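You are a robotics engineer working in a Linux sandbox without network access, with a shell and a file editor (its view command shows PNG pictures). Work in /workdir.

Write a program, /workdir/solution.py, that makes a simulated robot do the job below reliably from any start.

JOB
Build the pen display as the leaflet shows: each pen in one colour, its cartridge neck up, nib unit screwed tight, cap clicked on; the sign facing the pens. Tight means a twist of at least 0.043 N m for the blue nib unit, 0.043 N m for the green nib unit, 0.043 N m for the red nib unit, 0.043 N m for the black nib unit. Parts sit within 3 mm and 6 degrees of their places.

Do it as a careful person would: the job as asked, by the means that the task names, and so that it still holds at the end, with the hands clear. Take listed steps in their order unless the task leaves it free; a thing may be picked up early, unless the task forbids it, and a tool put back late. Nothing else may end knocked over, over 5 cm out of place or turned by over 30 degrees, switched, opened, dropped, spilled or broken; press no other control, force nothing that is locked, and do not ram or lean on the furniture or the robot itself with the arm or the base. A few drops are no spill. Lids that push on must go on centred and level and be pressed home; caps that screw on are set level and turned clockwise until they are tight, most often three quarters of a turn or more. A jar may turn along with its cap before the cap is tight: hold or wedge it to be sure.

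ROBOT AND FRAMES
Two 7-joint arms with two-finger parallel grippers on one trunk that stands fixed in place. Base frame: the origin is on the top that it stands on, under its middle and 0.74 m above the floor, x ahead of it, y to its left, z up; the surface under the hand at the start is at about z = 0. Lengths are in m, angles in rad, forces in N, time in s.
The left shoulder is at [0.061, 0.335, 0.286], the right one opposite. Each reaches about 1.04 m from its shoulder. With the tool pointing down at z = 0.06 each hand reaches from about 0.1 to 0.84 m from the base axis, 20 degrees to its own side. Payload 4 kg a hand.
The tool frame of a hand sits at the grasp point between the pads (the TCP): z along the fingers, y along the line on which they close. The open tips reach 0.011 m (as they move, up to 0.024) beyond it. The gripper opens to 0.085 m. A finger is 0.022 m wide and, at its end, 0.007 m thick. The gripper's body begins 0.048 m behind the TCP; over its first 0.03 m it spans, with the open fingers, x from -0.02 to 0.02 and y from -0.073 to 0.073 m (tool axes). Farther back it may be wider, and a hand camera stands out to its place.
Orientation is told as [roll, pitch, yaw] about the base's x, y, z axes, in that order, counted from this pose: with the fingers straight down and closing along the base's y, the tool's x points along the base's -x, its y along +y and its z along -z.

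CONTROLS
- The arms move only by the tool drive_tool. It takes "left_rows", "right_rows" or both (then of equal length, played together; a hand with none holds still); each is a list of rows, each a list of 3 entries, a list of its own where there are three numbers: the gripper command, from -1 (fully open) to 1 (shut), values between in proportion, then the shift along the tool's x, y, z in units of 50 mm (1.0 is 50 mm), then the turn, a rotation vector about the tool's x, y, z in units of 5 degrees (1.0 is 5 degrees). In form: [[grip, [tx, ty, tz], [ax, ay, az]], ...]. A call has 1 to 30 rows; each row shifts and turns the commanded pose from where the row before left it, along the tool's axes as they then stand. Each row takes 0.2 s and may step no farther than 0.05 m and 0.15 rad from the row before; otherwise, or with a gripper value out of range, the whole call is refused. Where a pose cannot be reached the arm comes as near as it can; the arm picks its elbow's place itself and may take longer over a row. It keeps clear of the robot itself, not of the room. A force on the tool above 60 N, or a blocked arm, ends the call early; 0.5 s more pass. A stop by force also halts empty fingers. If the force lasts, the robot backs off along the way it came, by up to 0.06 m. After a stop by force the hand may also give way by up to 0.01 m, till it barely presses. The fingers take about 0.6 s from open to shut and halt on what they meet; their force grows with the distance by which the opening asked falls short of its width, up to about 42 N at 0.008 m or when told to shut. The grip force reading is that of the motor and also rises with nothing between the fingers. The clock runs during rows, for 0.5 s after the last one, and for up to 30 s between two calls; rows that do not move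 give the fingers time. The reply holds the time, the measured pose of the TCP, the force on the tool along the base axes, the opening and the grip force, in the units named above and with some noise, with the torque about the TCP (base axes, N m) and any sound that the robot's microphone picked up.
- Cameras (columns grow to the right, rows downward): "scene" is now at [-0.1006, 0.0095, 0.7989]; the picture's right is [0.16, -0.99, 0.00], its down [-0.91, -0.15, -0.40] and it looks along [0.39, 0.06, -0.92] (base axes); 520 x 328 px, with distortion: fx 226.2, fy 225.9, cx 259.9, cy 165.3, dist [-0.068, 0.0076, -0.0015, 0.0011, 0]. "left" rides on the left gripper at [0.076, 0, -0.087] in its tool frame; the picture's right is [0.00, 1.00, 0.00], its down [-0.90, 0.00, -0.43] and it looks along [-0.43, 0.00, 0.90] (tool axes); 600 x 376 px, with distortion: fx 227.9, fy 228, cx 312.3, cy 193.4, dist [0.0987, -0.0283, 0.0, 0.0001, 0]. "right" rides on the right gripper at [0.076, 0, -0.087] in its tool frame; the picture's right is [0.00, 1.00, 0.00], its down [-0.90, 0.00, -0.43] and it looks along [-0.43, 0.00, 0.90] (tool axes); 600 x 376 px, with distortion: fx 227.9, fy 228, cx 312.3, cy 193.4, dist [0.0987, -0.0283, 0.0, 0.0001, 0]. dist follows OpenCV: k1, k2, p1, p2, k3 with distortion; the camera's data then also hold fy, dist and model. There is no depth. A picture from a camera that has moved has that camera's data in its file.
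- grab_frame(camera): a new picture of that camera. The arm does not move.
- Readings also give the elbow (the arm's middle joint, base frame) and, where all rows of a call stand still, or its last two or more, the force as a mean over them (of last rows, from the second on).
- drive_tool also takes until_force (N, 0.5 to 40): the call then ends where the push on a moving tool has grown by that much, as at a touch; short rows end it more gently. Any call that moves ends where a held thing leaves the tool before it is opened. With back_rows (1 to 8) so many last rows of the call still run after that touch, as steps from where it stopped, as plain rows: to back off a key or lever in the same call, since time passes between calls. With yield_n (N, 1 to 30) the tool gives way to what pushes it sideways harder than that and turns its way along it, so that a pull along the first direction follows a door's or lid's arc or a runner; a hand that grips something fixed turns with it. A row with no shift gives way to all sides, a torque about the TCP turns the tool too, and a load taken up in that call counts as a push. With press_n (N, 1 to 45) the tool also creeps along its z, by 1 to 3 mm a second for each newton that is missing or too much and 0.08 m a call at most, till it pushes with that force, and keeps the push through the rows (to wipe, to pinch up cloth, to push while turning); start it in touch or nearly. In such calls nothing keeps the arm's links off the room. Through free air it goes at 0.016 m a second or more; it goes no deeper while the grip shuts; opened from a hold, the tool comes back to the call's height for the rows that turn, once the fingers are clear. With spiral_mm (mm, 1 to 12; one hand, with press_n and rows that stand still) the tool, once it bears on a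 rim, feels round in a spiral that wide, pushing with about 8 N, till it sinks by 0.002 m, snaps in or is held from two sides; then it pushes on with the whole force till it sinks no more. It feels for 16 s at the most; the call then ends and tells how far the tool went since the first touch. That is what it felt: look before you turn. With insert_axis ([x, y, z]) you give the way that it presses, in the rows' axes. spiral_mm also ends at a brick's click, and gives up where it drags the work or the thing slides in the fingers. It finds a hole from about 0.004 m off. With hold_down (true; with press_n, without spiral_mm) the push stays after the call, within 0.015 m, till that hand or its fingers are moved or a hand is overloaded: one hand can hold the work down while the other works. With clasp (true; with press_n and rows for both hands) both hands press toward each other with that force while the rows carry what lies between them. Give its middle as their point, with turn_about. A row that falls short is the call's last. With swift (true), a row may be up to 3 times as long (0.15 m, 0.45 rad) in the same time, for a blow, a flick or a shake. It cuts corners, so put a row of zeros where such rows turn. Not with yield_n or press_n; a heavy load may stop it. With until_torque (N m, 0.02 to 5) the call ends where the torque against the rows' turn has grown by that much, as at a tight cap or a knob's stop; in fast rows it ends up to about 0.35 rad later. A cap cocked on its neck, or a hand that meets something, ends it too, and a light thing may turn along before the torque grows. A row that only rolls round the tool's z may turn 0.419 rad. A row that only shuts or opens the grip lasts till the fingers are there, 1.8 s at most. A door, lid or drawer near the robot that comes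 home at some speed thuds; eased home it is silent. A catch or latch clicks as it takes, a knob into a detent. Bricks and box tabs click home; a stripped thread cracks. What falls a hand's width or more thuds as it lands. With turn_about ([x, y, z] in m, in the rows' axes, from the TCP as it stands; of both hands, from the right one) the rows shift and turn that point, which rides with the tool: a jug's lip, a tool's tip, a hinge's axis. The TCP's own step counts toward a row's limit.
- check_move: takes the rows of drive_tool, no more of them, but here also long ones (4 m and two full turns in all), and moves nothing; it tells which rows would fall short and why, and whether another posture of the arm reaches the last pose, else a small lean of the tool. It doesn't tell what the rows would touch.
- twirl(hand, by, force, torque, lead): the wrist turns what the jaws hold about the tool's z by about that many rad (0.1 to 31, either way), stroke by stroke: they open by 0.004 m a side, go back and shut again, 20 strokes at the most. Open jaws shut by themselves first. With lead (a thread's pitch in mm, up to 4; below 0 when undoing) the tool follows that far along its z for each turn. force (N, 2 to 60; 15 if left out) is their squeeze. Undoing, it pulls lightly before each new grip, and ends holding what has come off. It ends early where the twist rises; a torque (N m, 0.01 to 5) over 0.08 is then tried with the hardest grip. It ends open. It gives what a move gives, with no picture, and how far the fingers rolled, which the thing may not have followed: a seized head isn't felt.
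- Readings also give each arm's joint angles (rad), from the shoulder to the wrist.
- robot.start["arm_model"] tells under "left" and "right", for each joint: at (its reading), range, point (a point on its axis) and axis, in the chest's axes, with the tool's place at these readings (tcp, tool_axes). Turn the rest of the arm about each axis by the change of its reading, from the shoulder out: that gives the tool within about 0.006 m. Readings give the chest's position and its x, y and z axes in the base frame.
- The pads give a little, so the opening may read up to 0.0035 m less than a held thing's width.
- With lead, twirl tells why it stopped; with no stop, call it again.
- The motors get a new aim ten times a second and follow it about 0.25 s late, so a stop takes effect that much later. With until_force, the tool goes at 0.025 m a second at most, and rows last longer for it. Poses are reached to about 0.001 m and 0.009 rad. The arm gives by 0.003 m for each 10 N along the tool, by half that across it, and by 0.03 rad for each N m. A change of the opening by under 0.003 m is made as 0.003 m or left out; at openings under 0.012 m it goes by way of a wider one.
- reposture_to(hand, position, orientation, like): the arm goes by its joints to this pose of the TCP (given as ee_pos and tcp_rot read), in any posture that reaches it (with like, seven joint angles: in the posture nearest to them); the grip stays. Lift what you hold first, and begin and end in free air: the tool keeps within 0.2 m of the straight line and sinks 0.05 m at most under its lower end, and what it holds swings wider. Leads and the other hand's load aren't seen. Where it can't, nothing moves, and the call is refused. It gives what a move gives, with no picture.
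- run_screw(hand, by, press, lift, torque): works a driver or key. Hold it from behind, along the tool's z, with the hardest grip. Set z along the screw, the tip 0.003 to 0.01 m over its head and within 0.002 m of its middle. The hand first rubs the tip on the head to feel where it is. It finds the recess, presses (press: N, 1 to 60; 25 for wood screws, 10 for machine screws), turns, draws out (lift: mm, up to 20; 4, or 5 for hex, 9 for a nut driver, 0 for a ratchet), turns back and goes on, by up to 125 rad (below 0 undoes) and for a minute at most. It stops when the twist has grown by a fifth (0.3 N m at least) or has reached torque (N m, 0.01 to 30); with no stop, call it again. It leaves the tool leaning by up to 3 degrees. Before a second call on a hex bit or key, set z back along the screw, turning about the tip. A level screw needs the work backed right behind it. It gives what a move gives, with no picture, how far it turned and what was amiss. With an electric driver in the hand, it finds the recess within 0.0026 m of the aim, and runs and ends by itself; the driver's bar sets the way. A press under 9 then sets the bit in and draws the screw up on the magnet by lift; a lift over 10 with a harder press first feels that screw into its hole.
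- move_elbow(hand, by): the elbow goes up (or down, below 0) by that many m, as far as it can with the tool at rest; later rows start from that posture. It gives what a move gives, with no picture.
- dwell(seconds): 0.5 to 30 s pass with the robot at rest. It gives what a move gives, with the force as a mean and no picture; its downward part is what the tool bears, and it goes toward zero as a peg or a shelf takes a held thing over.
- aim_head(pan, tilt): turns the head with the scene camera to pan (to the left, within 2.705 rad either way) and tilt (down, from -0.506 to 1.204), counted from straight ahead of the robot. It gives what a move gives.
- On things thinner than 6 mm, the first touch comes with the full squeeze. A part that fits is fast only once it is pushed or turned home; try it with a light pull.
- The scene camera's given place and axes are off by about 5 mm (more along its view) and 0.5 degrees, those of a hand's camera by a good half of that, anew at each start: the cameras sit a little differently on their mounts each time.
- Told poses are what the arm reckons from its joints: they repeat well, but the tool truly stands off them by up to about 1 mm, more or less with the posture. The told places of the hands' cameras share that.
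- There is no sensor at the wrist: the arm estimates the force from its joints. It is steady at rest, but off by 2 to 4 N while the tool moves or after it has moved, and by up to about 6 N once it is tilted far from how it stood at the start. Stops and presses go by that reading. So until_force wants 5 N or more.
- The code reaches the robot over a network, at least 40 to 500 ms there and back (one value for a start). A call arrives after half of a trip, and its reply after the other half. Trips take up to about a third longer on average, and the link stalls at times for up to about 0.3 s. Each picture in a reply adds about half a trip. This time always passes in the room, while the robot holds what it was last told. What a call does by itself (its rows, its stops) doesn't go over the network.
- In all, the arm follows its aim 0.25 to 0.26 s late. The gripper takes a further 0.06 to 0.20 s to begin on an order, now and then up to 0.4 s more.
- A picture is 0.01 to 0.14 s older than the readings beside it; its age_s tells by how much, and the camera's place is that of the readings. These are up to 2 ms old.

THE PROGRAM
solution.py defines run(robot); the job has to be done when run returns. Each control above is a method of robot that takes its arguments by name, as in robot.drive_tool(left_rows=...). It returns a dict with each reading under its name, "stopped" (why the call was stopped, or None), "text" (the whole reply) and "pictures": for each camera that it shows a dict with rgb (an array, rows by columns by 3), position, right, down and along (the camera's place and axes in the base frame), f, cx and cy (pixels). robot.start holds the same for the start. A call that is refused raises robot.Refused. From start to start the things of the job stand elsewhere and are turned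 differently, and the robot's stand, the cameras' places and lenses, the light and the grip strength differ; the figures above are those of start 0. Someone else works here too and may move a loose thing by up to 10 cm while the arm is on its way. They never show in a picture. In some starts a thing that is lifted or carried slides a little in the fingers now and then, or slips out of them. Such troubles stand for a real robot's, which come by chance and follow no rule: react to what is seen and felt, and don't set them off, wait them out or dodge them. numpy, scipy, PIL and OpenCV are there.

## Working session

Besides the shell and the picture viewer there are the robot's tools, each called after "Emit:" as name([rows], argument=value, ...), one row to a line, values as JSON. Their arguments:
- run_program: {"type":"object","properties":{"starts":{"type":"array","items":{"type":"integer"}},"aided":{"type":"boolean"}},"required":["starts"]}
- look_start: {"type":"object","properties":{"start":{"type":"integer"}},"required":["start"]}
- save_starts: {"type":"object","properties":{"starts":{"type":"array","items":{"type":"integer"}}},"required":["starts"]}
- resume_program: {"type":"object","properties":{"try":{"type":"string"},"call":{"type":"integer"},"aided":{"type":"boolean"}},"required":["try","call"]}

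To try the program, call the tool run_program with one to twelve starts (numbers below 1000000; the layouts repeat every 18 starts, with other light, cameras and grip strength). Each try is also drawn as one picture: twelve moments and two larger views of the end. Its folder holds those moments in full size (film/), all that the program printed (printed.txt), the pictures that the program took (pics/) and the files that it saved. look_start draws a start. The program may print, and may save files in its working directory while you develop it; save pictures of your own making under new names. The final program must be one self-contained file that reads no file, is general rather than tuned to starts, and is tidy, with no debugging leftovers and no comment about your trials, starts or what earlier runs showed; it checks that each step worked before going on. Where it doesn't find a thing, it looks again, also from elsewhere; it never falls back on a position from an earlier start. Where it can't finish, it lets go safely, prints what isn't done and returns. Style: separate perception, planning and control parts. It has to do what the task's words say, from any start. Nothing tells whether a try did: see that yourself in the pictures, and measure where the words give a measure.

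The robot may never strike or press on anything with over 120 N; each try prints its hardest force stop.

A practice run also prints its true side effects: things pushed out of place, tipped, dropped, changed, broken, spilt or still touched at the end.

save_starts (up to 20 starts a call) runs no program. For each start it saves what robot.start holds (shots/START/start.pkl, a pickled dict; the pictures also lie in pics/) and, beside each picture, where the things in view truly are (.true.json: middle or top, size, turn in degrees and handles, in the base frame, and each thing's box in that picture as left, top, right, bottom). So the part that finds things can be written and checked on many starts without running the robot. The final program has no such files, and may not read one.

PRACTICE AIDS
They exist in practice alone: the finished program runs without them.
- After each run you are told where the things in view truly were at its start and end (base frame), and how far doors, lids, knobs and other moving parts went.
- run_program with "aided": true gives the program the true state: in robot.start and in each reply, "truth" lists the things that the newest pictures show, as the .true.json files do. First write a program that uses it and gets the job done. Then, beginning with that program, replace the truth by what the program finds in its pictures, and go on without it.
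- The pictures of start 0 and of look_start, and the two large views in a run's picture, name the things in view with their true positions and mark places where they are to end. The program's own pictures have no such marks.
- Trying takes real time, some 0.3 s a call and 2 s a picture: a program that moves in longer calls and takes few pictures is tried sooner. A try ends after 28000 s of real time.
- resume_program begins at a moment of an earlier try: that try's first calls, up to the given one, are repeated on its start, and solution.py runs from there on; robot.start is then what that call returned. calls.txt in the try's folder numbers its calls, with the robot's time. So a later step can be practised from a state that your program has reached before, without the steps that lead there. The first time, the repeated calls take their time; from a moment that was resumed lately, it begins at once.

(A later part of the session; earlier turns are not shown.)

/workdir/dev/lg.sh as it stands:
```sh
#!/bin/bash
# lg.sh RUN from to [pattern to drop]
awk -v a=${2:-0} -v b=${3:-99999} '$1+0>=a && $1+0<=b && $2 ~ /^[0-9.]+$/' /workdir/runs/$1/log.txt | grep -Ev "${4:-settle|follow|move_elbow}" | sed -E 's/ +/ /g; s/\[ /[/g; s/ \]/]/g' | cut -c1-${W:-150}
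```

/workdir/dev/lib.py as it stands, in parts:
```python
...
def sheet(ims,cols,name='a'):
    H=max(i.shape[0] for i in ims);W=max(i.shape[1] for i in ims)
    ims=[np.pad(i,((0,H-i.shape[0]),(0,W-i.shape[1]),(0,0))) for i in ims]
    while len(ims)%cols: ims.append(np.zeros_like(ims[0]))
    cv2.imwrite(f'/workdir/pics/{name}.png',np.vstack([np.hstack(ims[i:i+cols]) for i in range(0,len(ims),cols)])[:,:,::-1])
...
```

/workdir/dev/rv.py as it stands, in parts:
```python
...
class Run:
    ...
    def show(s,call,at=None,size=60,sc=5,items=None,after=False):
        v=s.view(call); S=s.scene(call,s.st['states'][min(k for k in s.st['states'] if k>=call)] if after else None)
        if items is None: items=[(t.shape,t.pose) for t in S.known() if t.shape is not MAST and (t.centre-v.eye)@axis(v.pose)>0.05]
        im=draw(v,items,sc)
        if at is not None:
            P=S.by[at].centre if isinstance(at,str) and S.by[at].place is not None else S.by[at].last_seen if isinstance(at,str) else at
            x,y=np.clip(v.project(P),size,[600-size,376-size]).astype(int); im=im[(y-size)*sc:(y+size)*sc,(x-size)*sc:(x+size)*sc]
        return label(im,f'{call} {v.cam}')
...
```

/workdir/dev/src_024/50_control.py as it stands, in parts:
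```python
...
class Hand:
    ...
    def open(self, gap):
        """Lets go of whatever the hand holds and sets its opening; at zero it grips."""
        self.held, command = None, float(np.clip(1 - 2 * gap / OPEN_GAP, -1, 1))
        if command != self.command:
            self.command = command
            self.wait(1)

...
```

View /workdir/pics/a.png

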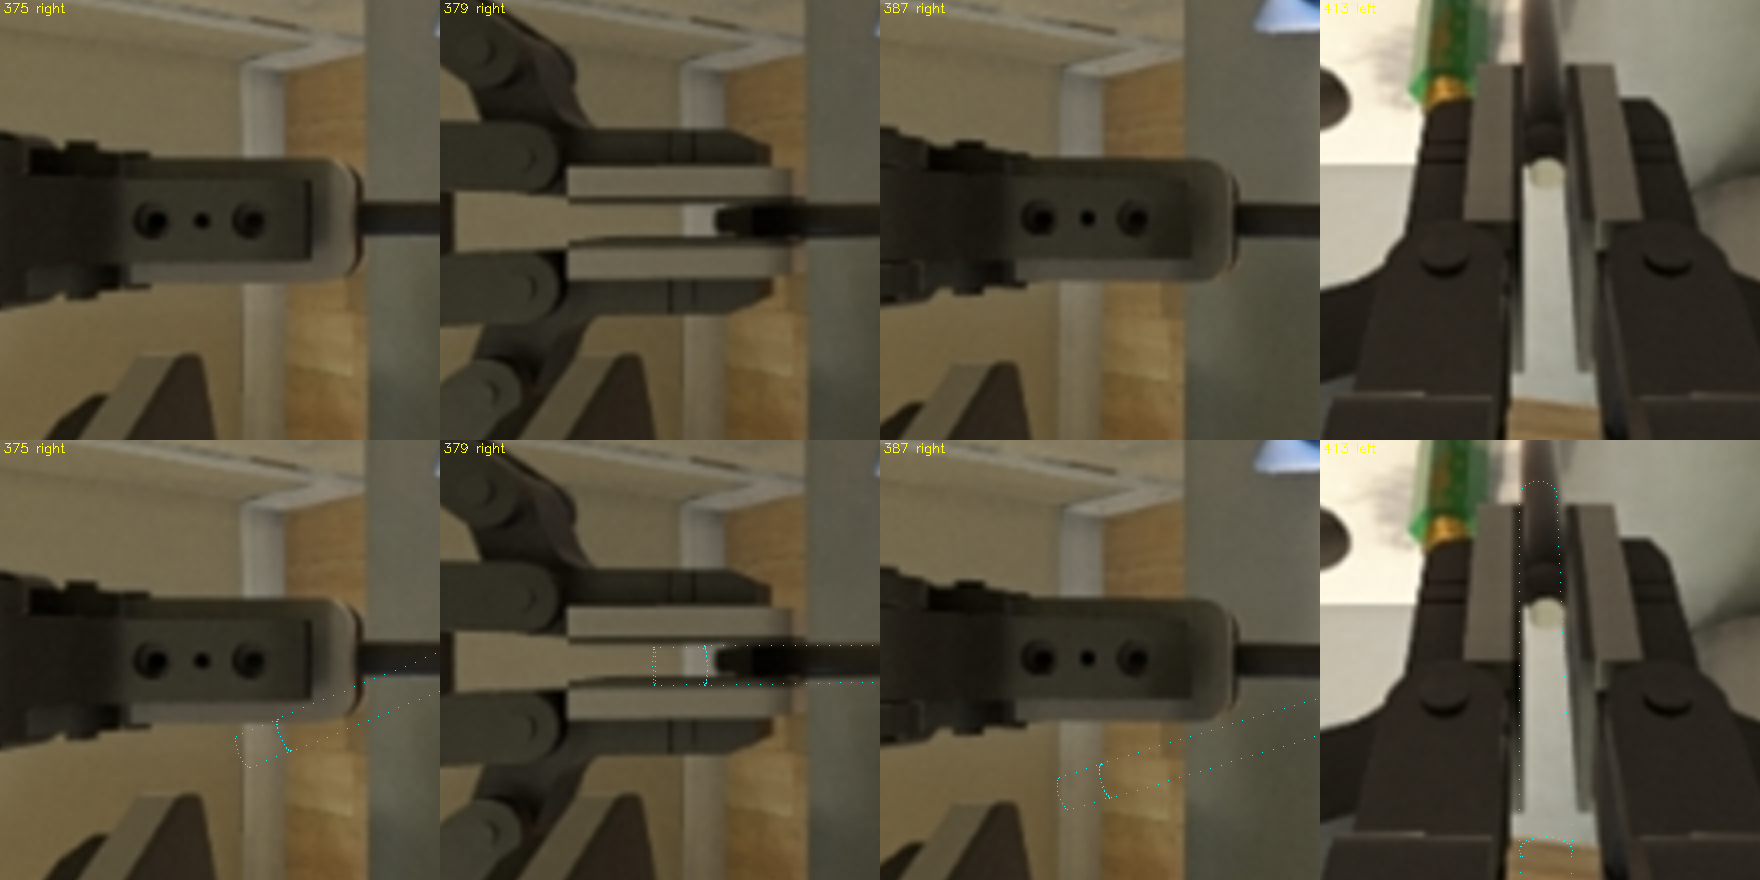

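```bash
cd /workdir; W=170 dev/lg.sh 024_start110 0 240 | grep -E "found|furn|calib|PRINT|confirm"; echo; W=170 dev/lg.sh 024_start109 0 700 | grep -E "found|furn|calib|PRINT|confirm"; sed -n 1,220p dev/src/24_parts.py
```

```text
 72 94.0 furniture stand 0.21 [225. -129. 0.] 15.00
 72 94.0 furniture leaflet 0.05 [564. -141. 0.] -90.00
 90 121.1 furniture stand 0.03 [222. -132. 0.] 15.00
 90 121.1 calibrate 8 8 [1.41 1.13 -7.34] [0.08 0.37 0.04]
 90 121.1 calibrate 8 8 [1.2 1.14 -7.38] [0.07 0.4 0.04]
 110 150.2 furniture stand 0.18 [219. -129. 0.] 15.00
 110 150.2 calibrate 6 6 [-2.81 4.01 -2.38] [0.13 -0.21 0.21]
 110 150.2 calibrate 6 6 [-2.89 4.11 -2.43] [0.15 -0.19 0.23]
 110 150.2 furniture rack 0.29 [285. 129. 0.] -90.00
 110 150.2 furniture peg board 0.25 [288. -399. 0.] -90.00
 110 150.2 furniture leaflet 0.32 [564. -141. 0.] -90.00
 110 150.2 furniture tray 0.39 [510. -543. 0.] -90.00
 122 171.4 found teal sign 0.75 at [342.26 129.71 61.] tilt 0
 122 171.4 found blue barrel 0.48 at [284.5 104.96 49.61] tilt 1
 122 171.4 found blue cartridge 0.59 at [232.59 155.02 42.62] tilt 0
 122 171.4 found green barrel 0.46 at [284.36 204.95 48.91] tilt 1
 122 171.4 found green cartridge 0.64 at [232.61 54.91 42.4] tilt 0
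 122 171.4 found red barrel 0.57 at [285.08 54.79 48.98] tilt 0
 122 171.4 found red cartridge 0.54 at [233.08 104.96 42.49] tilt 1
 122 171.4 found black barrel 0.37 at [284.98 154.62 48.95] tilt 0
 122 171.4 found black cartridge 0.27 at [232.9 204.72 42.62] tilt 0
 151 208.2 found purple ink bottle 0.72 at [347.33 -434.02 40.28] tilt 0
 151 208.2 found orange ink bottle 0.72 at [339.43 -349.33 40.12] tilt 0
 151 208.2 found blue nib unit 0.64 at [360.56 -524.29 6.02] tilt 101
 151 208.2 found blue cap 0.42 at [285.76 -374.24 35.77] tilt 0
 151 208.2 found green nib unit 0.71 at [375.4 -283.03 6.09] tilt 100
 151 208.2 found green cap 0.73 at [307.23 -306.5 20.63] tilt 89
 151 208.2 found red nib unit 0.60 at [188.82 -429.35 7.54] tilt 93
 151 208.2 found red cap 0.62 at [227.54 -344.93 20.52] tilt 90
 151 208.2 found black nib unit 0.52 at [147.78 -495.95 6.18] tilt 101
 151 208.2 found black cap 0.55 at [244.1 -489.17 21.03] tilt 90
 158 246.9 confirm black barrel True at [284.98 154.35 48.62] tilt 0
 195 292.6 confirm red barrel True at [284.87 53.97 48.75] tilt 0
 231 335.7 confirm blue barrel True at [284.78 103.72 49.58] tilt 0

 72 96.6 furniture stand 0.27 [198. 126. 0.] 3.00
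 72 96.6 furniture leaflet 0.17 [519. 99. 0.] -90.00
 92 127.0 furniture stand 0.21 [198. 120. 0.] 6.00
 92 127.0 calibrate 5 5 [2.98 1.5 2.6] [0.1 0.21 -0.08]
 92 127.0 calibrate 5 5 [2.95 1.5 2.57] [0.1 0.22 -0.08]
 111 158.2 furniture stand 0.22 [198. 123. 0.] 6.00
 111 158.2 calibrate 8 8 [1.25 -0.8 -4.97] [-0.37 -0.21 -0.06]
 111 158.2 calibrate 8 8 [1.31 -0.9 -5.] [-0.38 -0.22 -0.06]
 111 158.2 furniture rack 0.28 [234. 330. 0.] -90.00
 111 158.2 furniture peg board 0.25 [234. -198. 0.] -90.00
 111 158.2 furniture leaflet 0.30 [519. 96. 0.] -90.00
 111 158.2 furniture tray 0.32 [456. -342. 0.] -90.00
 124 184.4 found blue barrel 0.72 at [235.18 305.37 49.43] tilt 0
 124 184.4 found blue cartridge 0.69 at [183.16 355.32 43.18] tilt 0
 124 184.4 found green barrel 0.41 at [235.17 405.39 49.36] tilt 0
 124 184.4 found green cartridge 0.70 at [182.77 255.04 43.32] tilt 0
 124 184.4 found red barrel 0.69 at [235.19 255.01 49.35] tilt 1
 124 184.4 found red cartridge 0.58 at [182.77 405.34 42.69] tilt 0
 124 184.4 found black barrel 0.45 at [235.34 356.15 49.02] tilt 1
 124 184.4 found black cartridge 0.62 at [182.99 305.26 42.88] tilt 0
 124 184.4 PRINT Setback: the sign was not seen in the rack.
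 196 275.8 furniture stand 0.39 [198. 123. 0.] 6.00
 196 275.8 furniture leaflet 0.27 [516. 96. 0.] -90.00
 215 306.9 furniture stand 0.27 [198. 123. 0.] 6.00
 215 306.9 calibrate 6 6 [2.93 1.32 2.54] [0.09 0.24 -0.11]
 215 306.9 calibrate 6 6 [2.94 1.34 2.54] [0.1 0.24 -0.11]
 234 337.3 furniture stand 0.26 [198. 123. 0.] 6.00
 234 337.3 calibrate 7 7 [1.45 -0.74 -5.04] [-0.35 -0.25 -0.03]
 234 337.3 calibrate 7 7 [1.44 -0.75 -5.04] [-0.35 -0.25 -0.03]
 234 337.3 furniture rack 0.28 [237. 330. 0.] -90.00
 234 337.3 furniture peg board 0.23 [234. -198. 0.] -90.00
 234 337.3 furniture leaflet 0.25 [519. 96. 0.] -90.00
 234 337.3 furniture tray 0.39 [459. -345. 0.] -90.00
 249 369.2 found blue barrel 0.76 at [234.73 305.6 49.54] tilt 1
 249 369.2 found blue cartridge 0.68 at [183.07 355.77 43.18] tilt 0
 249 369.2 found green barrel 0.60 at [235.52 404.86 49.45] tilt 0
 249 369.2 found green cartridge 0.51 at [182.36 253.89 42.3] tilt 1
 249 369.2 found red barrel 0.69 at [235.08 255.07 48.94] tilt 1
 249 369.2 found red cartridge 0.59 at [183.17 405.24 43.24] tilt 0
 249 369.2 found black barrel 0.55 at [235.2 355.18 49.53] tilt 0
 249 369.2 found black cartridge 0.69 at [183.01 305.44 42.97] tilt 0
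 249 369.2 PRINT Setback: the sign was not seen in the rack.
 322 464.8 furniture stand 0.41 [198. 123. 0.] 6.00
 322 464.8 furniture leaflet 0.29 [519. 99. 0.] -90.00
 341 493.3 furniture stand 0.27 [198. 123. 0.] 6.00
 341 493.3 calibrate 5 5 [2.96 1.45 2.49] [0.11 0.23 -0.1]
 341 493.3 calibrate 5 5 [2.97 1.46 2.49] [0.11 0.23 -0.1]
 360 524.3 furniture stand 0.27 [198. 123. 0.] 6.00
 360 524.3 calibrate 8 8 [1.31 -0.64 -5.15] [-0.35 -0.23 0.01]
 360 524.3 calibrate 8 8 [1.3 -0.64 -5.15] [-0.35 -0.23 0.01]
 360 524.3 furniture rack 0.27 [237. 330. 0.] -90.00
 360 524.3 furniture peg board 0.25 [234. -198. 0.] -90.00
 360 524.3 furniture leaflet 0.32 [519. 96. 0.] -90.00
 360 524.3 furniture tray 0.37 [456. -345. 0.] -90.00
 372 547.6 found teal sign 0.70 at [293.15 329.61 61.45] tilt 0
 372 547.6 found blue barrel 0.64 at [235.13 304.06 50.23] tilt 1
 372 547.6 found blue cartridge 0.75 at [183.05 354.85 43.75] tilt 0
 372 547.6 found green barrel 0.41 at [234.92 405.14 49.2] tilt 0
 372 547.6 found green cartridge 0.52 at [182.94 255.26 43.05] tilt 0
 372 547.6 found red barrel 0.66 at [235.2 254.87 49.75] tilt 0
 372 547.6 found red cartridge 0.41 at [183.18 305.08 43.12] tilt 0
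 372 547.6 found black barrel 0.37 at [235.32 355.18 49.4] tilt 0
 398 580.2 found purple ink bottle 0.63 at [306.38 -210.51 40.96] tilt 0
 398 580.2 found orange ink bottle 0.77 at [356.87 -98.45 17.01] tilt 91
 398 580.2 found blue nib unit 0.64 at [316.85 -300.66 17.6] tilt 68
 398 580.2 found blue cap 0.68 at [191. -111.5 21.08] tilt 89
 398 580.2 found green nib unit 0.65 at [180.96 -257.58 18.1] tilt 100
 398 580.2 found green cap 0.65 at [158.38 -169.17 20.79] tilt 90
 398 580.2 found red nib unit 0.73 at [270.83 -62.96 6.29] tilt 101
 398 580.2 found red cap 0.69 at [274.05 -317.66 16.85] tilt 71
 398 580.2 found black cartridge 0.31 at [320.62 -111.1 36.45] tilt 0
 398 580.2 found black nib unit 0.54 at [138.24 -264.89 6.87] tilt 103
 398 580.2 found black cap 0.58 at [270.07 -268.8 21.64] tilt 91
 405 618.4 confirm red barrel True at [234.84 254.93 49.69] tilt 0
 441 662.6 confirm green barrel True at [233.84 405.38 48.67] tilt 0
 478 714.8 confirm blue barrel True at [234.97 303.45 50.22] tilt 1
 531 793.5 confirm black barrel True at [234.89 355.32 49.24] tilt 0
 590 875.0 confirm black cartridge 2 0.42 True at [318.41 -127.67 9.82] tilt 84
 590 875.0 PRINT Setback: the black cartridge called for another approach.
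 599 916.1 confirm green cartridge True at [181.97 254.99 42.64] tilt 0
 637 969.1 confirm blue cartridge True at [181.88 355.54 43.12] tilt 1
 673 1015.8 confirm red cartridge True at [182.45 305.25 42.74] tilt 0
 691 1039.8 PRINT Setback: there was no way to the place of the red cartridge.


def evidence(views, shape, pose, others=(), least_seen=0.5, crosswise=0.0):
    """How clearly the pictures show a shape's edges at a pose, each with the right colour inside; up to 1.

    Edges count only if they run so far crosswise to its axis, from 0 for any to 1 for square.
    """
    total, weight, whole = 0.0, 0.0, 1e-6
    for view in views:
        eye = transform(inverse(pose), view.eye)
        pixel = np.linalg.norm(eye - shape.centre) / view.focal[0]
        points, across, inner, outer = shape.outline(eye, 0.7 * pixel)
        seen = view.sees(transform(pose, points), others) & (np.abs(across[:, 2]) >= crosswise)
        pixels = view.project(transform(pose, [points - 1.2 * pixel * across, points + 1.2 * pixel * across]))
        for material in set(inner):
            for beyond in set(outer[inner == material]):
                group = (inner == material) & (outer == beyond)
                inside, outside = sample(view.likeness(material), pixels[:, group & seen])
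                size = np.sqrt(group.sum())
                total += softened(inside - outside).sum() / size
                weight, whole = weight + len(inside) / size, whole + size
    return float(total / max(weight, least_seen * whole))


def resemblance(views, kind, colour, ends, axes, reach):
    """A quick estimate of the evidence for a part in many placements, given by their lower ends and axes."""
    def step(material, inside, outside):
        inner, outer = sample(view.likeness(material or colour), view.project(np.array([inside, outside])))
        return softened(inner - outer)

    def surface(height, angle, margin=0.0):
        radius = np.maximum(kind.radius(height) + margin, 0)
        return ends + height * axes + radius * (np.cos(angle) * front + np.sin(angle) * side)

    total = 0
    for view in views:
        toward = view.eye - ends - kind.length / 2 * axes
        side = unit(np.cross(axes, toward))
        front = np.cross(side, axes)
        gap = max(reach, 1.1 * np.linalg.norm(toward[0]) / view.focal[0])
        rising = np.sum(toward * axes, axis=1, keepdims=True) > 0
        score, weight = 0, 0
        for low, high, _, _, material in kind.profile:
            heights = (low + midpoints(high - low, 9) * (high - low))[:, None, None] * MM
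            sides = np.array([step(material, surface(heights, angle, -gap), surface(heights, angle, gap))
                              for angle in (-np.pi / 2, np.pi / 2)])
            share = np.sqrt(high - low) * (2 if material and colour == 'black' else 1)
            score, weight = score + share * (sides.mean((0, 1)) + sides.min(0).mean(0)) / 2, weight + share
            if material:
                angles = np.array([-0.9, 0, 0.9])[:, None, None]
                inside = surface((low + high) / 2 * MM, angles)
                for height in (low * MM - gap, high * MM + gap):
                    if 0 < height < kind.length:
                        steps = step(material, inside, surface(height, angles))
                        score, weight = score + 2.5 * (steps.mean(0) + steps.min(0)), weight + 5
        for height, sign, material in ((0, -1, kind.profile[0][4]), (kind.length - 1e-5, 1, kind.profile[-1][4])):
            rim = np.array([surface(height, angle + np.pi * (rising == (sign > 0))) for angle in (-0.7, 0, 0.7)])
            outward = sign * gap * unit(np.cross(toward, side))
            score, weight = score + 3 * step(material, rim - outward, rim + outward).mean(0), weight + 3
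        total = total + score / weight
    return total / len(views)


def colour_spots(views, colour, others, count=8):
    """The places low over the table where the pictures agree on a small patch of a colour, the clearest first."""
    heights = np.array([7, 14, 21, 30, 42, 56]) * MM
    totals, weights = [0] * len(heights), [0.4] * len(heights)
    for view in views:
        for layer, height in enumerate(heights):
            pixels = view.project(map_points(height))
            seen, level = sample(view.open_mask, pixels), sample(view.likeness(colour), pixels)
            level = cv2.GaussianBlur(np.where(seen, np.maximum(level, 0.15 * level), 2), (0, 0), 0.8)
            patches = cv2.morphologyEx(level, cv2.MORPH_TOPHAT, np.ones((15, 15)))
            totals[layer], weights[layer] = totals[layer] + seen * np.minimum(patches, 0.6), weights[layer] + seen
    maps = np.array([cv2.GaussianBlur(total / weight, (0, 0), 1.5) for total, weight in zip(totals, weights)])
    cells = np.argwhere((maps == ndimage.maximum_filter(maps, (11, 9, 9))) & (maps > 0.04))
    spots = np.c_[MAP_X[cells[:, 1]], MAP_Y[cells[:, 2]], heights[cells[:, 0]]][np.argsort(-maps[tuple(cells.T)])]
    for thing in others:
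        spots = spots[thing.clearance(spots) > (-6 * MM if thing.shape is BOARD else 4 * MM if thing.kind else 1 * MM)]
    return spots[:count]


def views_of_spot(views, spot, others, count=5):
    """The nearest views that show a place and its surroundings."""
    around = spot + np.array([0 * X, X, -X, Y, -Y]) * 0.02
    clear = [view for view in views if view.sees(around).all() and view.sees(spot[None], others, 0)[0]]
    return sorted(clear, key=lambda view: np.linalg.norm(view.eye - spot))[:count]


def directions(tilts, yaws):
    """Unit vectors at these angles from the vertical and around it."""
    return np.stack(np.broadcast_arrays(np.sin(tilts) * np.cos(yaws), np.sin(tilts) * np.sin(yaws), np.cos(tilts)), -1)


class Ground:
    """The heights of the table and of the furniture on it around a spot."""

    def __init__(self, spot, things):
        self.corner = spot[:2] - 0.08
        cells = np.stack(np.meshgrid(np.arange(80), np.arange(80)), -1).reshape(-1, 2)
        points, eye = np.c_[self.corner + cells * 2 * MM, np.zeros(len(cells))], spot * [1, 1, 0] + 10 * Z
        shares = [thing.shape.cast(*(transform(inverse(thing.pose), p) for p in (eye, points)))[1]
                  for thing in things if thing.shape in (STAND, RACK, BOARD)]
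        self.heights = np.float32(10 * (1 - np.min(shares + [np.ones(len(cells))], axis=0))).reshape(80, 80)

    def lowest(self, kind, places, tilts, yaws):
        """The height of a part's middle where it is let down, at each of these places and in these directions."""
        along, down = directions(tilts, yaws), directions(tilts + np.pi / 2, yaws)
        heights = np.unique(np.r_[np.linspace(0, kind.length, 6), [section[1] * MM for section in kind.profile]] - 1e-5)
        rims = np.array([(height - kind.length / 2) * along + kind.radius(height) * down for height in heights])
        return (sample(self.heights, (places + rims[..., :2] - self.corner) / (2 * MM)) - rims[..., 2]).max(0)

    def resting(self, kind, places, yaws):
        """The tilt at which a part comes to lie at each place, and the height of its middle."""
        tilts = np.arange(63, 127, 4.5) * DEG
        heights = self.lowest(kind, places, tilts[:, None], yaws)
        return tilts[heights.argmin(0)], heights.min(0)


def guesses(kind, spot, ground, random):
    """Placements to begin a search with, lying, upright and leaning: rows of x, y, yaw, tilt and lift."""
    yaws, along, across = np.mgrid[0:2 * np.pi:10 * DEG, -0.4:0.41:0.07, -3:4].reshape(3, -1)
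    places = spot[:2] + (along * kind.length * np.array([np.cos(yaws), np.sin(yaws)])
                         + across * 3.3 * MM * np.array([-np.sin(yaws), np.cos(yaws)])).T
    lying = np.c_[places, yaws, ground.resting(kind, places, yaws)[0], 0 * yaws]
    upright = np.mgrid[-7:8, -7:8, 0:3, :1, :1].reshape(5, -1).T * [2.5 * MM, 2.5 * MM, 120 * DEG, 0, 0]
    upright[:, :2] += spot[:2]
    leaning = random.permutation(lying)[:400] + random.normal(0, [0, 0, 0, 30 * DEG, 6 * MM], (400, 5))
    return np.vstack([lying, upright, leaning])


def placements(views, kind, colour, spot, ground):
    """A few different poses of a part near a spot, with their scores, from a random search that favours rest."""
    random = np.random.default_rng(0)
    tries = guesses(kind, spot, ground, random)
    rounds = ((2, 3.5, 24), (1.6, 2.7, 16), (1.2, 2, 10), (0.8, 1.6, 6), (0.5, 1.3, 4), (0, 1.2, 4))
    for spread, reach, families in rounds:
        places, yaws, tilts, lifts = tries[:, :2], tries[:, 2], tries[:, 3], np.abs(tries[:, 4])
        axes, heights = directions(tilts, yaws), ground.lowest(kind, places, tilts, yaws) + lifts
        ends = np.c_[places, heights] - kind.length / 2 * axes
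        unrest = np.minimum(np.abs(heights - ground.resting(kind, places, yaws)[1]), lifts + 0.03 * np.abs(tilts))
        scores = resemblance(views, kind, colour, ends, axes, reach * MM) - 0.15 * np.tanh(unrest / (8 * MM))
        left, best = np.argsort(-scores), []
        while len(left) and len(best) < families:
            best.append(left[0])
            apart = [np.linalg.norm(end[left] - end[left[0]], axis=1) for end in (ends, ends + kind.length * axes)]
            left = left[np.maximum(*apart) > 6 * MM]
        best = list(dict.fromkeys(best + [np.argmax(scores - np.abs(tilts))]))
        if scores[best[0]] < 0.1:
            break
        children = np.repeat(tries[best], 400 // len(best), axis=0)
        noise = random.normal(0, spread, children.shape) * [MM, MM, 3 * DEG, 1.5 * DEG, 0.4 * MM]
        tries = np.vstack([tries[best], children + noise])
    return [(pose_along(ends[i], axes[i], heading(yaws[i] + np.pi / 2)), float(scores[i])) for i in best]


LYING, STANDING, LEANING_IN_HOLE = slack(2, 1, 4, 6), slack(2, 0.7, 0.3, 1), slack(2, 1, 3, 6)
FAINT, DISTINCT, CLEAR = 0.25, 0.4, 0.5     # scores at which a part counts as seen, ever more surely


def colour_lead(views, part, pose, others):
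    """By how much the middle of a pen part looks more like its own colour than like that of any other pen."""
    heights = [low + share * (high - low) for low, high, *_, material in part.kind.profile if not material
               for share in midpoints(high - low, 3)]
    points = transform(pose, np.outer(heights, Z) * MM)
    seen = np.vstack([sample(view.image, view.project(points[view.sees(points, others, 0)])) for view in views])
    if not len(seen):
        return 0.0
    leads = {colour: 0.06 if colour == 'black' else np.percentile(likeness(seen, colour), 65) for colour in PENS}
    return leads.pop(part.colour) - max(leads.values())


def weighed(views, part, pose, sigmas, others, reaches=(2, 1.5)):
    """A pose of a part fitted to the pictures, and a score up to 1 for how clearly it is seen there."""
    pose = fit(views, part.shape, pose, sigmas, others, reaches)[0]
    lead = colour_lead(views, part, pose, others) if part.colour in PENS else 0
    doubt = lead * (2 if part.kind in (BARREL, CARTRIDGE) else 5)
    return pose, float(evidence(views, part.shape, pose, others) * np.clip(1 + doubt, 0.4, 1))


def match_part(views, part, spot, others):
    """The best pose for a loose part near a spot, and its score."""
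    options = placements(views, part.kind, part.colour, spot, Ground(spot, others))
    matches = [(options[0][0], 0.0)]
    for pose, rough in options:
        upright = axis(pose)[2] > np.cos(12 * DEG)
        if rough > max(0.1, options[0][1] - (0.3 if upright else 0.15)):
            start = shift(origin(pose) + (axis(pose) - Z) * part.kind.length / 2) if upright else pose
            pose, score = weighed(views, part, start, STANDING if upright else LYING, others)
            matches.append((pose, score if upright else min(score + 0.1, 0.7 * score + 0.3 * rough)))
    return max(matches, key=lambda match: match[1])


def match_leaning(views, part, upright, others):
    """The best pose for a part that leans in a hole of the rack, given how it would stand there, and its score."""
    axes = directions(*np.mgrid[3:22:2, 0:360:10].reshape(2, -1) * DEG)
    ends = origin(upright) + (Z - axes) * (RACK_TOP - RACK_FLOOR) / 2
    best = resemblance(views, part.kind, part.colour, ends, axes, 2 * MM).argmax()
    return max((weighed(views, part, pose_along(ends[best], axes[best], heading(yaw * DEG)), LEANING_IN_HOLE, others)
                for yaw in (0, 20, 40)), key=lambda match: match[1])


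def overlap(thing, pose, other, other_pose):
    """Whether two parts, or two pieces of furniture, would run through each other at these poses."""
    if thing.kind is None:
        outlines = (np.float32(transform(place, rectangle(*np.c_[shape.low, shape.high][:2].ravel(), 0))[:, :2] / MM)
                    for shape, place in ((thing.shape, pose), (other.shape, other_pose)))
        return cv2.intersectConvexConvex(*outlines)[0] * MM ** 2 > 0.002
    core = transform(pose, np.outer(np.linspace(0.1, 0.9, 9), thing.kind.length * Z))
    return other.shape.clearance(transform(inverse(other_pose), core)).min() < 1 * MM


def share_out(options, least):
    """The best choice among the matches of several things in which no two overlap and each has a least score."""
    lists = [[(None, least, None)] + sorted(matches, key=lambda match: -match[1])[:4] for matches in options.values()]
    for choice in sorted(itertools.product(*lists), key=lambda choice: -sum(match[1] for match in choice)):
        found = {thing: match for thing, match in zip(options, choice) if match[0] is not None}
        if not any(overlap(a, found[a][0], b, found[b][0]) for a, b in itertools.combinations(found, 2)):
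            return found
    return {}
```

```bash
cd /workdir; export OMP_NUM_THREADS=1 OPENBLAS_NUM_THREADS=1; cat dev/sv.py; cat dev/src/20_views.py | sed -n 1,150p; cat > /tmp/v1.py <<'E'
exec(open('/workdir/dev/rv.py').read().split("if __name__")[0])
ims=[]
for run,last,P in (('024_start110',122,[.26,.13,.05]),('024_start109',124,[.235,.33,.05]),('024_start109',372,[.235,.33,.05])):
    r=Run(run)
    cs=[c for c in sorted(r.V) if c<=last][-3:]
    for c in cs: ims.append(r.show(c,np.array(P),size=130,sc=2,items=[]))
sheet(ims,3)
E
python /tmp/v1.py
```

```text
"""sv.py RUN...: replay the survey offline"""
exec(open('/workdir/dev/rv.py').read().split("if __name__")[0])
import resource
def survey(run,verbose=True):
    global note
    r=Run(run); calls=sorted(r.V); last=min(r.st['states']) if r.st['states'] else 999; todo=[c for c in calls if c<=last]
    class Rb: start=r.st['model']
    L=Lookout(Rb); L.park=lambda h:0; L.reach=lambda *a:True
    def view(h):
        v=r.view(todo.pop(0)); assert v.cam==h.name,(v.cam,v.call); v.mount=h.mount; del v.rgb; return v
    Hand.view=view; Hand.line=lambda *a,**k:0
    got=[]; note=lambda *a: got.append(a); t0=time.process_time(); L.survey()
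    old=r.scene(calls[0],r.st['states'][last])
    print(run,'cpu %.0f'%(time.process_time()-t0),'MB',resource.getrusage(0).ru_maxrss//1024,'left',len(todo),'changed',[(t.name,None if t.place is None or old.by[t.name].place is None else round(np.linalg.norm(t.centre-old.by[t.name].centre)/MM,1)) for t in L.scene.things if t.place is None or old.by[t.name].place is None or np.linalg.norm(t.centre-old.by[t.name].centre)>1.5*MM])
    return L,got
if sys.argv[0].endswith('sv.py'):
    for a in sys.argv[1:]: survey(a)


# ======================================================================================================
# Perception
# ======================================================================================================

@dataclass(eq=False)
class Thing:
    """A thing in the room. Its place is its pose on what carries it, if anything does; None while it isn't known."""
    name: str
    shape: Shape
    place: np.ndarray = None
    carrier: object = None
    kind: Kind = None
    colour: str = None
    last_seen: np.ndarray = None

    @property
    def pose(self):
        return self.place if self.carrier is None else self.carrier.pose @ self.place

    def put(self, pose, carrier=None):
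        """Notes where the thing is and what carries it, or that this isn't known any more."""
        if pose is not None or self.place is not None:
            self.last_seen = transform(self.pose if pose is None else pose, self.shape.centre)
        self.place, self.carrier = pose if carrier is None else inverse(carrier.pose) @ pose, carrier

    @property
    def centre(self):
        return transform(self.pose, self.shape.centre)

    def clearance(self, points):
        return self.shape.clearance(transform(inverse(self.pose), points))

    def hides(self, eye, points, margin):
        """For each point, whether the thing stands between it and the eye."""
        rays, toward = unit(points - eye), self.centre - eye
        near = np.linalg.norm(np.cross(rays, toward), axis=1) < self.shape.radius + margin
        if near.any():
            local = inverse(self.pose)
            near[near] = self.shape.cast(transform(local, eye), transform(local, points[near]), margin)[1] < 1
        return near


COLOURS = {'blue': (57, 80, 142), 'green': (54, 116, 64), 'red': (161, 50, 53), 'purple': (107, 60, 145),
           'orange': (187, 101, 30), 'gold': (170, 125, 45), 'teal': (40, 105, 115), 'wood': (213, 168, 121),
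           'black': (55, 52, 50), 'white': (210, 205, 195), 'grey': (150, 150, 150)}


def balanced(image):
    """The image with its colour cast taken out and its grey surfaces, mostly the table, brought to one level."""
    pixels = image[::4, ::4].reshape(-1, 3)
    top = pixels.max(1)
    grey = pixels[(pixels.min(1) > 0.67 * top) & (top > 0.6 * np.median(top)) & (top < 250)]
    if len(grey) < 100:
        return image
    return image * np.float32(140 / np.median(grey.mean(1)) / np.median(grey / grey.mean(1, keepdims=True), axis=0))


def shade(image, material):
    """For each pixel, how near its tint is to a material's; brightness counts for black and white alone."""
    levels = np.log(image + 8) - np.log(np.float32(COLOURS[material]) + 8)
    brightness = levels @ np.float32([1 / 3] * 3)
    tint = levels - brightness[..., None]
    return brightness * {'black': -0.6, 'white': 0.3}.get(material, 0) - np.sqrt((tint * tint) @ np.float32([1] * 3))


def likeness(image, material):
    """For each pixel, how much more it looks like a material than the table and the wood do."""
    return shade(image, material) - shade(np.float32([COLOURS['grey'], COLOURS['wood']]), material).max()


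def softened(difference):
    return difference / (np.abs(difference) + 0.1)


class Mount:
    """How a hand camera truly sits, against where the robot says it does."""

    def __init__(self):
        self.correction = np.eye(4)
        self.calibrated = False


class View:
    """A hand camera's picture, with the tools' poses and openings at that time; the first tool carries it."""

    def __init__(self, picture, mount, tools):
        self.told = pose_along(picture['position'], picture['along'], picture['right'])
        self.mount, self.tools = mount, tools
        self.focal = np.array([picture['f'], picture.get('fy', picture['f'])])
        self.middle = np.array([picture['cx'], picture['cy']])
        self.distortion = np.array(picture.get('dist', np.zeros(5)), float)
        self.image = balanced(cv2.GaussianBlur(picture['rgb'].astype(np.float32), (0, 0), 0.6))
        self.masks = {}

    @property
    def pose(self):
        return self.told @ self.mount.correction

    @property
    def eye(self):
        return origin(self.pose)

    def project(self, points):
        """The pixels at which points in the base frame appear."""
        local = transform(inverse(self.pose), points)
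        flat = np.clip(local[..., :2] / np.maximum(local[..., 2:], 1e-4), -1.6, 1.6)
        x, y = flat[..., 0], flat[..., 1]
        k1, k2, p1, p2, k3 = self.distortion
        square = np.minimum(x * x + y * y, 2.6)
        gain = 1 + square * (k1 + square * (k2 + square * k3)) + 2 * p1 * y + 2 * p2 * x
        return (flat * gain[..., None] + square[..., None] * [p2, p1]) * self.focal + self.middle

    @property
    def open_mask(self):
        """The pixels that no gripper covers."""
        calibrated = self.mount.calibrated
        if calibrated not in self.masks:
            covered = np.zeros(self.image.shape[:2], np.uint8)
            for index, (tool, gap) in enumerate(self.tools):
                for piece in gripper(round(gap / MM)).pieces + (WRIST.pieces if index else []):
                    points = transform(tool, (piece.corners[:, None] + piece.corners[None]).reshape(-1, 3) / 2)
                    points = points[(points - self.eye) @ axis(self.pose) > 0.02]
                    if len(points) > 2:
                        cv2.fillConvexPoly(covered, cv2.convexHull(np.round(self.project(points)).astype(np.int32)), 1)
            covered[[0, -1]] = covered[:, [0, -1]] = 1
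            reach = 5 if calibrated else 25
            self.masks[calibrated] = 1 - cv2.dilate(covered, np.ones((reach, reach), np.uint8))
        return self.masks[calibrated]

    def sees(self, points, others=(), margin=1.5 * MM):
        """For each point, whether it is in the picture and hidden by neither a gripper nor another thing."""
        seen = sample(self.open_mask, self.project(points)) > 0
        for thing in others:
            seen[seen] = ~thing.hides(self.eye, points[seen], margin)
        return seen

    @functools.lru_cache(maxsize=40)
    def likeness(self, material):
        return likeness(self.image, material)


def sample(image, pixels):
    """An image's values at any array of pixel positions; zero outside it."""
    flat = pixels.reshape(-1, 2).astype(np.float32)
    padded = np.zeros((len(flat) // 1024 + 1, 1024, 2), np.float32)
    padded.reshape(-1, 2)[:len(flat)] = flat
    values = cv2.remap(image, padded, None, cv2.INTER_LINEAR)
    return values.reshape(-1, *image.shape[2:])[:len(flat)].reshape(pixels.shape[:-1] + image.shape[2:])
```

View /workdir/pics/a.png

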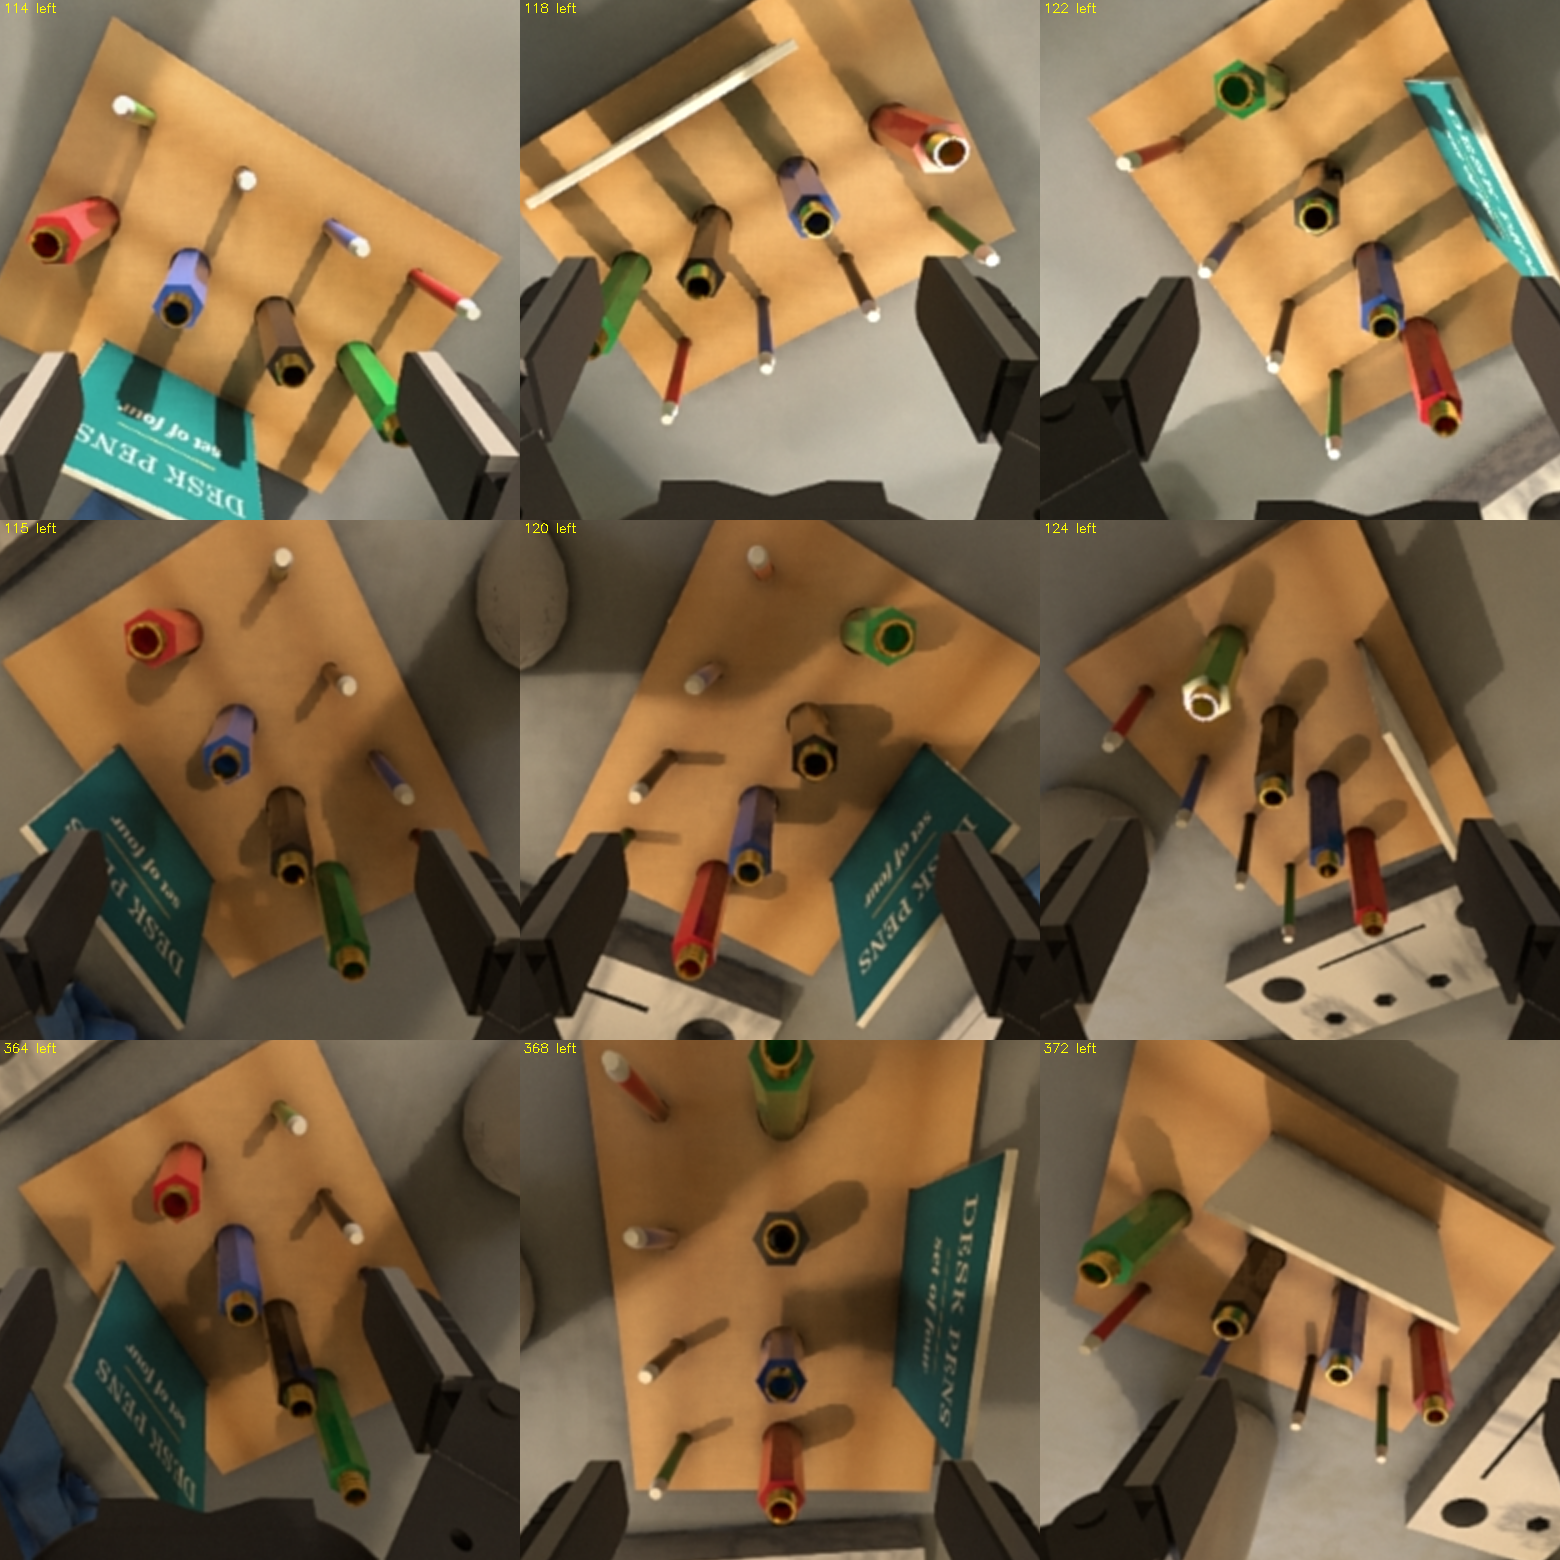

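```bash
cd /workdir; export OMP_NUM_THREADS=1 OPENBLAS_NUM_THREADS=1; ls runs/024_start110; cat dev/lib.py | head -40; ls runs | tr '\n' ' '; du -sh runs; df -h /workdir | tail -1
```

```text
calls.txt
film
film.png
log.txt
pics
printed.txt
solution.py
state.pkl
import glob,pickle,time,sys,os
import numpy as np, cv2
np.set_printoptions(suppress=True,precision=2,linewidth=170)
def note(*a): print(*[round(x,2) if isinstance(x,float) else x for x in a]) if VERB else None
VERB=False
def part_error(part,pose): return ''
for _f in sorted(glob.glob('/workdir/dev/src/*.py')):
    exec(compile(open(_f).read(),_f,'exec'))
STARTS=[0,1,19]+list(range(2,18))
def load(s): return pickle.load(open(sorted(glob.glob(f'/workdir/runs/*_start{s}/data.pkl'))[-1],'rb'))
def tpose(t):
    """true pose, origin at the middle"""
    a=(t['yaw']-90)*DEG; ti=t['tilt']*DEG
    if t['tilt']==0: return shift(t['centre'])@turn(Z*t['yaw']*DEG)
    return pose_along(t['centre'],heading(a)*np.sin(ti)+Z*np.cos(ti),heading(a+np.pi/2))
def rdpose(rd,h):
    p=shift(rd[h+'_ee_pos']); p[:3,:3]=Rotation.from_euler('xyz',rd[h+'_tcp_rot']).as_matrix()@np.diag([-1.,1,-1]); return p
def rawproj(p,P):
    q=(P-p['position'])@np.c_[p['right'],p['down'],p['along']]; x=q[...,:2]/q[...,2:]; r2=(x*x).sum(-1,keepdims=True)
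    return x*(1+p['dist'][0]*r2+p['dist'][1]*r2*r2)*p['f']+[p['cx'],p['cy']]
def sheet(ims,cols,name='a'):
    H=max(i.shape[0] for i in ims);W=max(i.shape[1] for i in ims)
    ims=[np.pad(i,((0,H-i.shape[0]),(0,W-i.shape[1]),(0,0))) for i in ims]
    while len(ims)%cols: ims.append(np.zeros_like(ims[0]))
    cv2.imwrite(f'/workdir/pics/{name}.png',np.vstack([np.hstack(ims[i:i+cols]) for i in range(0,len(ims),cols)])[:,:,::-1])
def label(im,t):
    im=np.ascontiguousarray(im); cv2.putText(im,str(t),(3,12),0,0.42,(255,255,0),1); return im
def views_of(d,mounts=None):
    mounts=mounts or {'left':Mount(),'right':Mount()}; out=[]
    for p in d['pics']:
        if p['tag'] in('away','gripper'): continue
        c=p['cam']; o='left' if c=='right' else 'right'
        v=View(p['pic'],mounts[c],[(rdpose(p['rd'],h),float(np.clip(p['rd'][h+'_finger_gap'],0,OPEN_GAP))) for h in(c,o)]); v.tag=p['tag']; v.cam=c; v.truth={t['name']:t for t in p['truth']}; v.rgb=p['pic']['rgb']; out.append(v)
    return out,mounts
def calibrated(s,M=[]):
    if not M: M.append(pickle.load(open('/workdir/dev/mounts.pkl','rb')))
    d=load(s); V,m=views_of(d)
    for c in m: m[c].correction=M[0][s][c]; m[c].calibrated=True
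    return d,V
def err(p,t,sym=360): return np.r_[(origin(p)[:2]-t['centre'][:2])*1000,(yaw_of(p)/DEG-t['yaw']+sym/2)%sym-sym/2]
002_start1 003_start0 004_start0 005_start0 006_start0 007_start0 008_start0 009_start0 010_start0 010_start1 011_start10 011_start11 011_start12 011_start19 011_start2 011_start3 011_start4 011_start5 011_start6 011_start7 011_start8 011_start9 012_start13 012_start14 012_start15 012_start16 012_start17 013_start0 014_start0 015_start0 016_start1 016_start10 016_start11 016_start12 016_start2 016_start3 016_start4 016_start5 016_start6 016_start7 016_start8 016_start9 017_start0 018_start2 019_start18 019_start22 019_start23 019_start25 019_start26 019_start27 019_start31 019_start32 019_start33 019_start34 019_start35 019_start37 020_start40 020_start43 020_start45 020_start46 020_start47 020_start48 020_start49 020_start51 020_start52 020_start53 020_start55 021_start43 021_start45 021_start46 021_start53 021_start54 021_start55 021_start56 021_start57 021_start59 021_start60 021_start62 021_start68 022_start46 023_start45 024_start109 024_start110 024_start111 024_start112 024_start113 024_start114 024_start117 024_start118 024_start121 024_start123 024_start124 024_start125 4.5G	runs
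/dev/vda        252G  6.0G   76G   8% /
```

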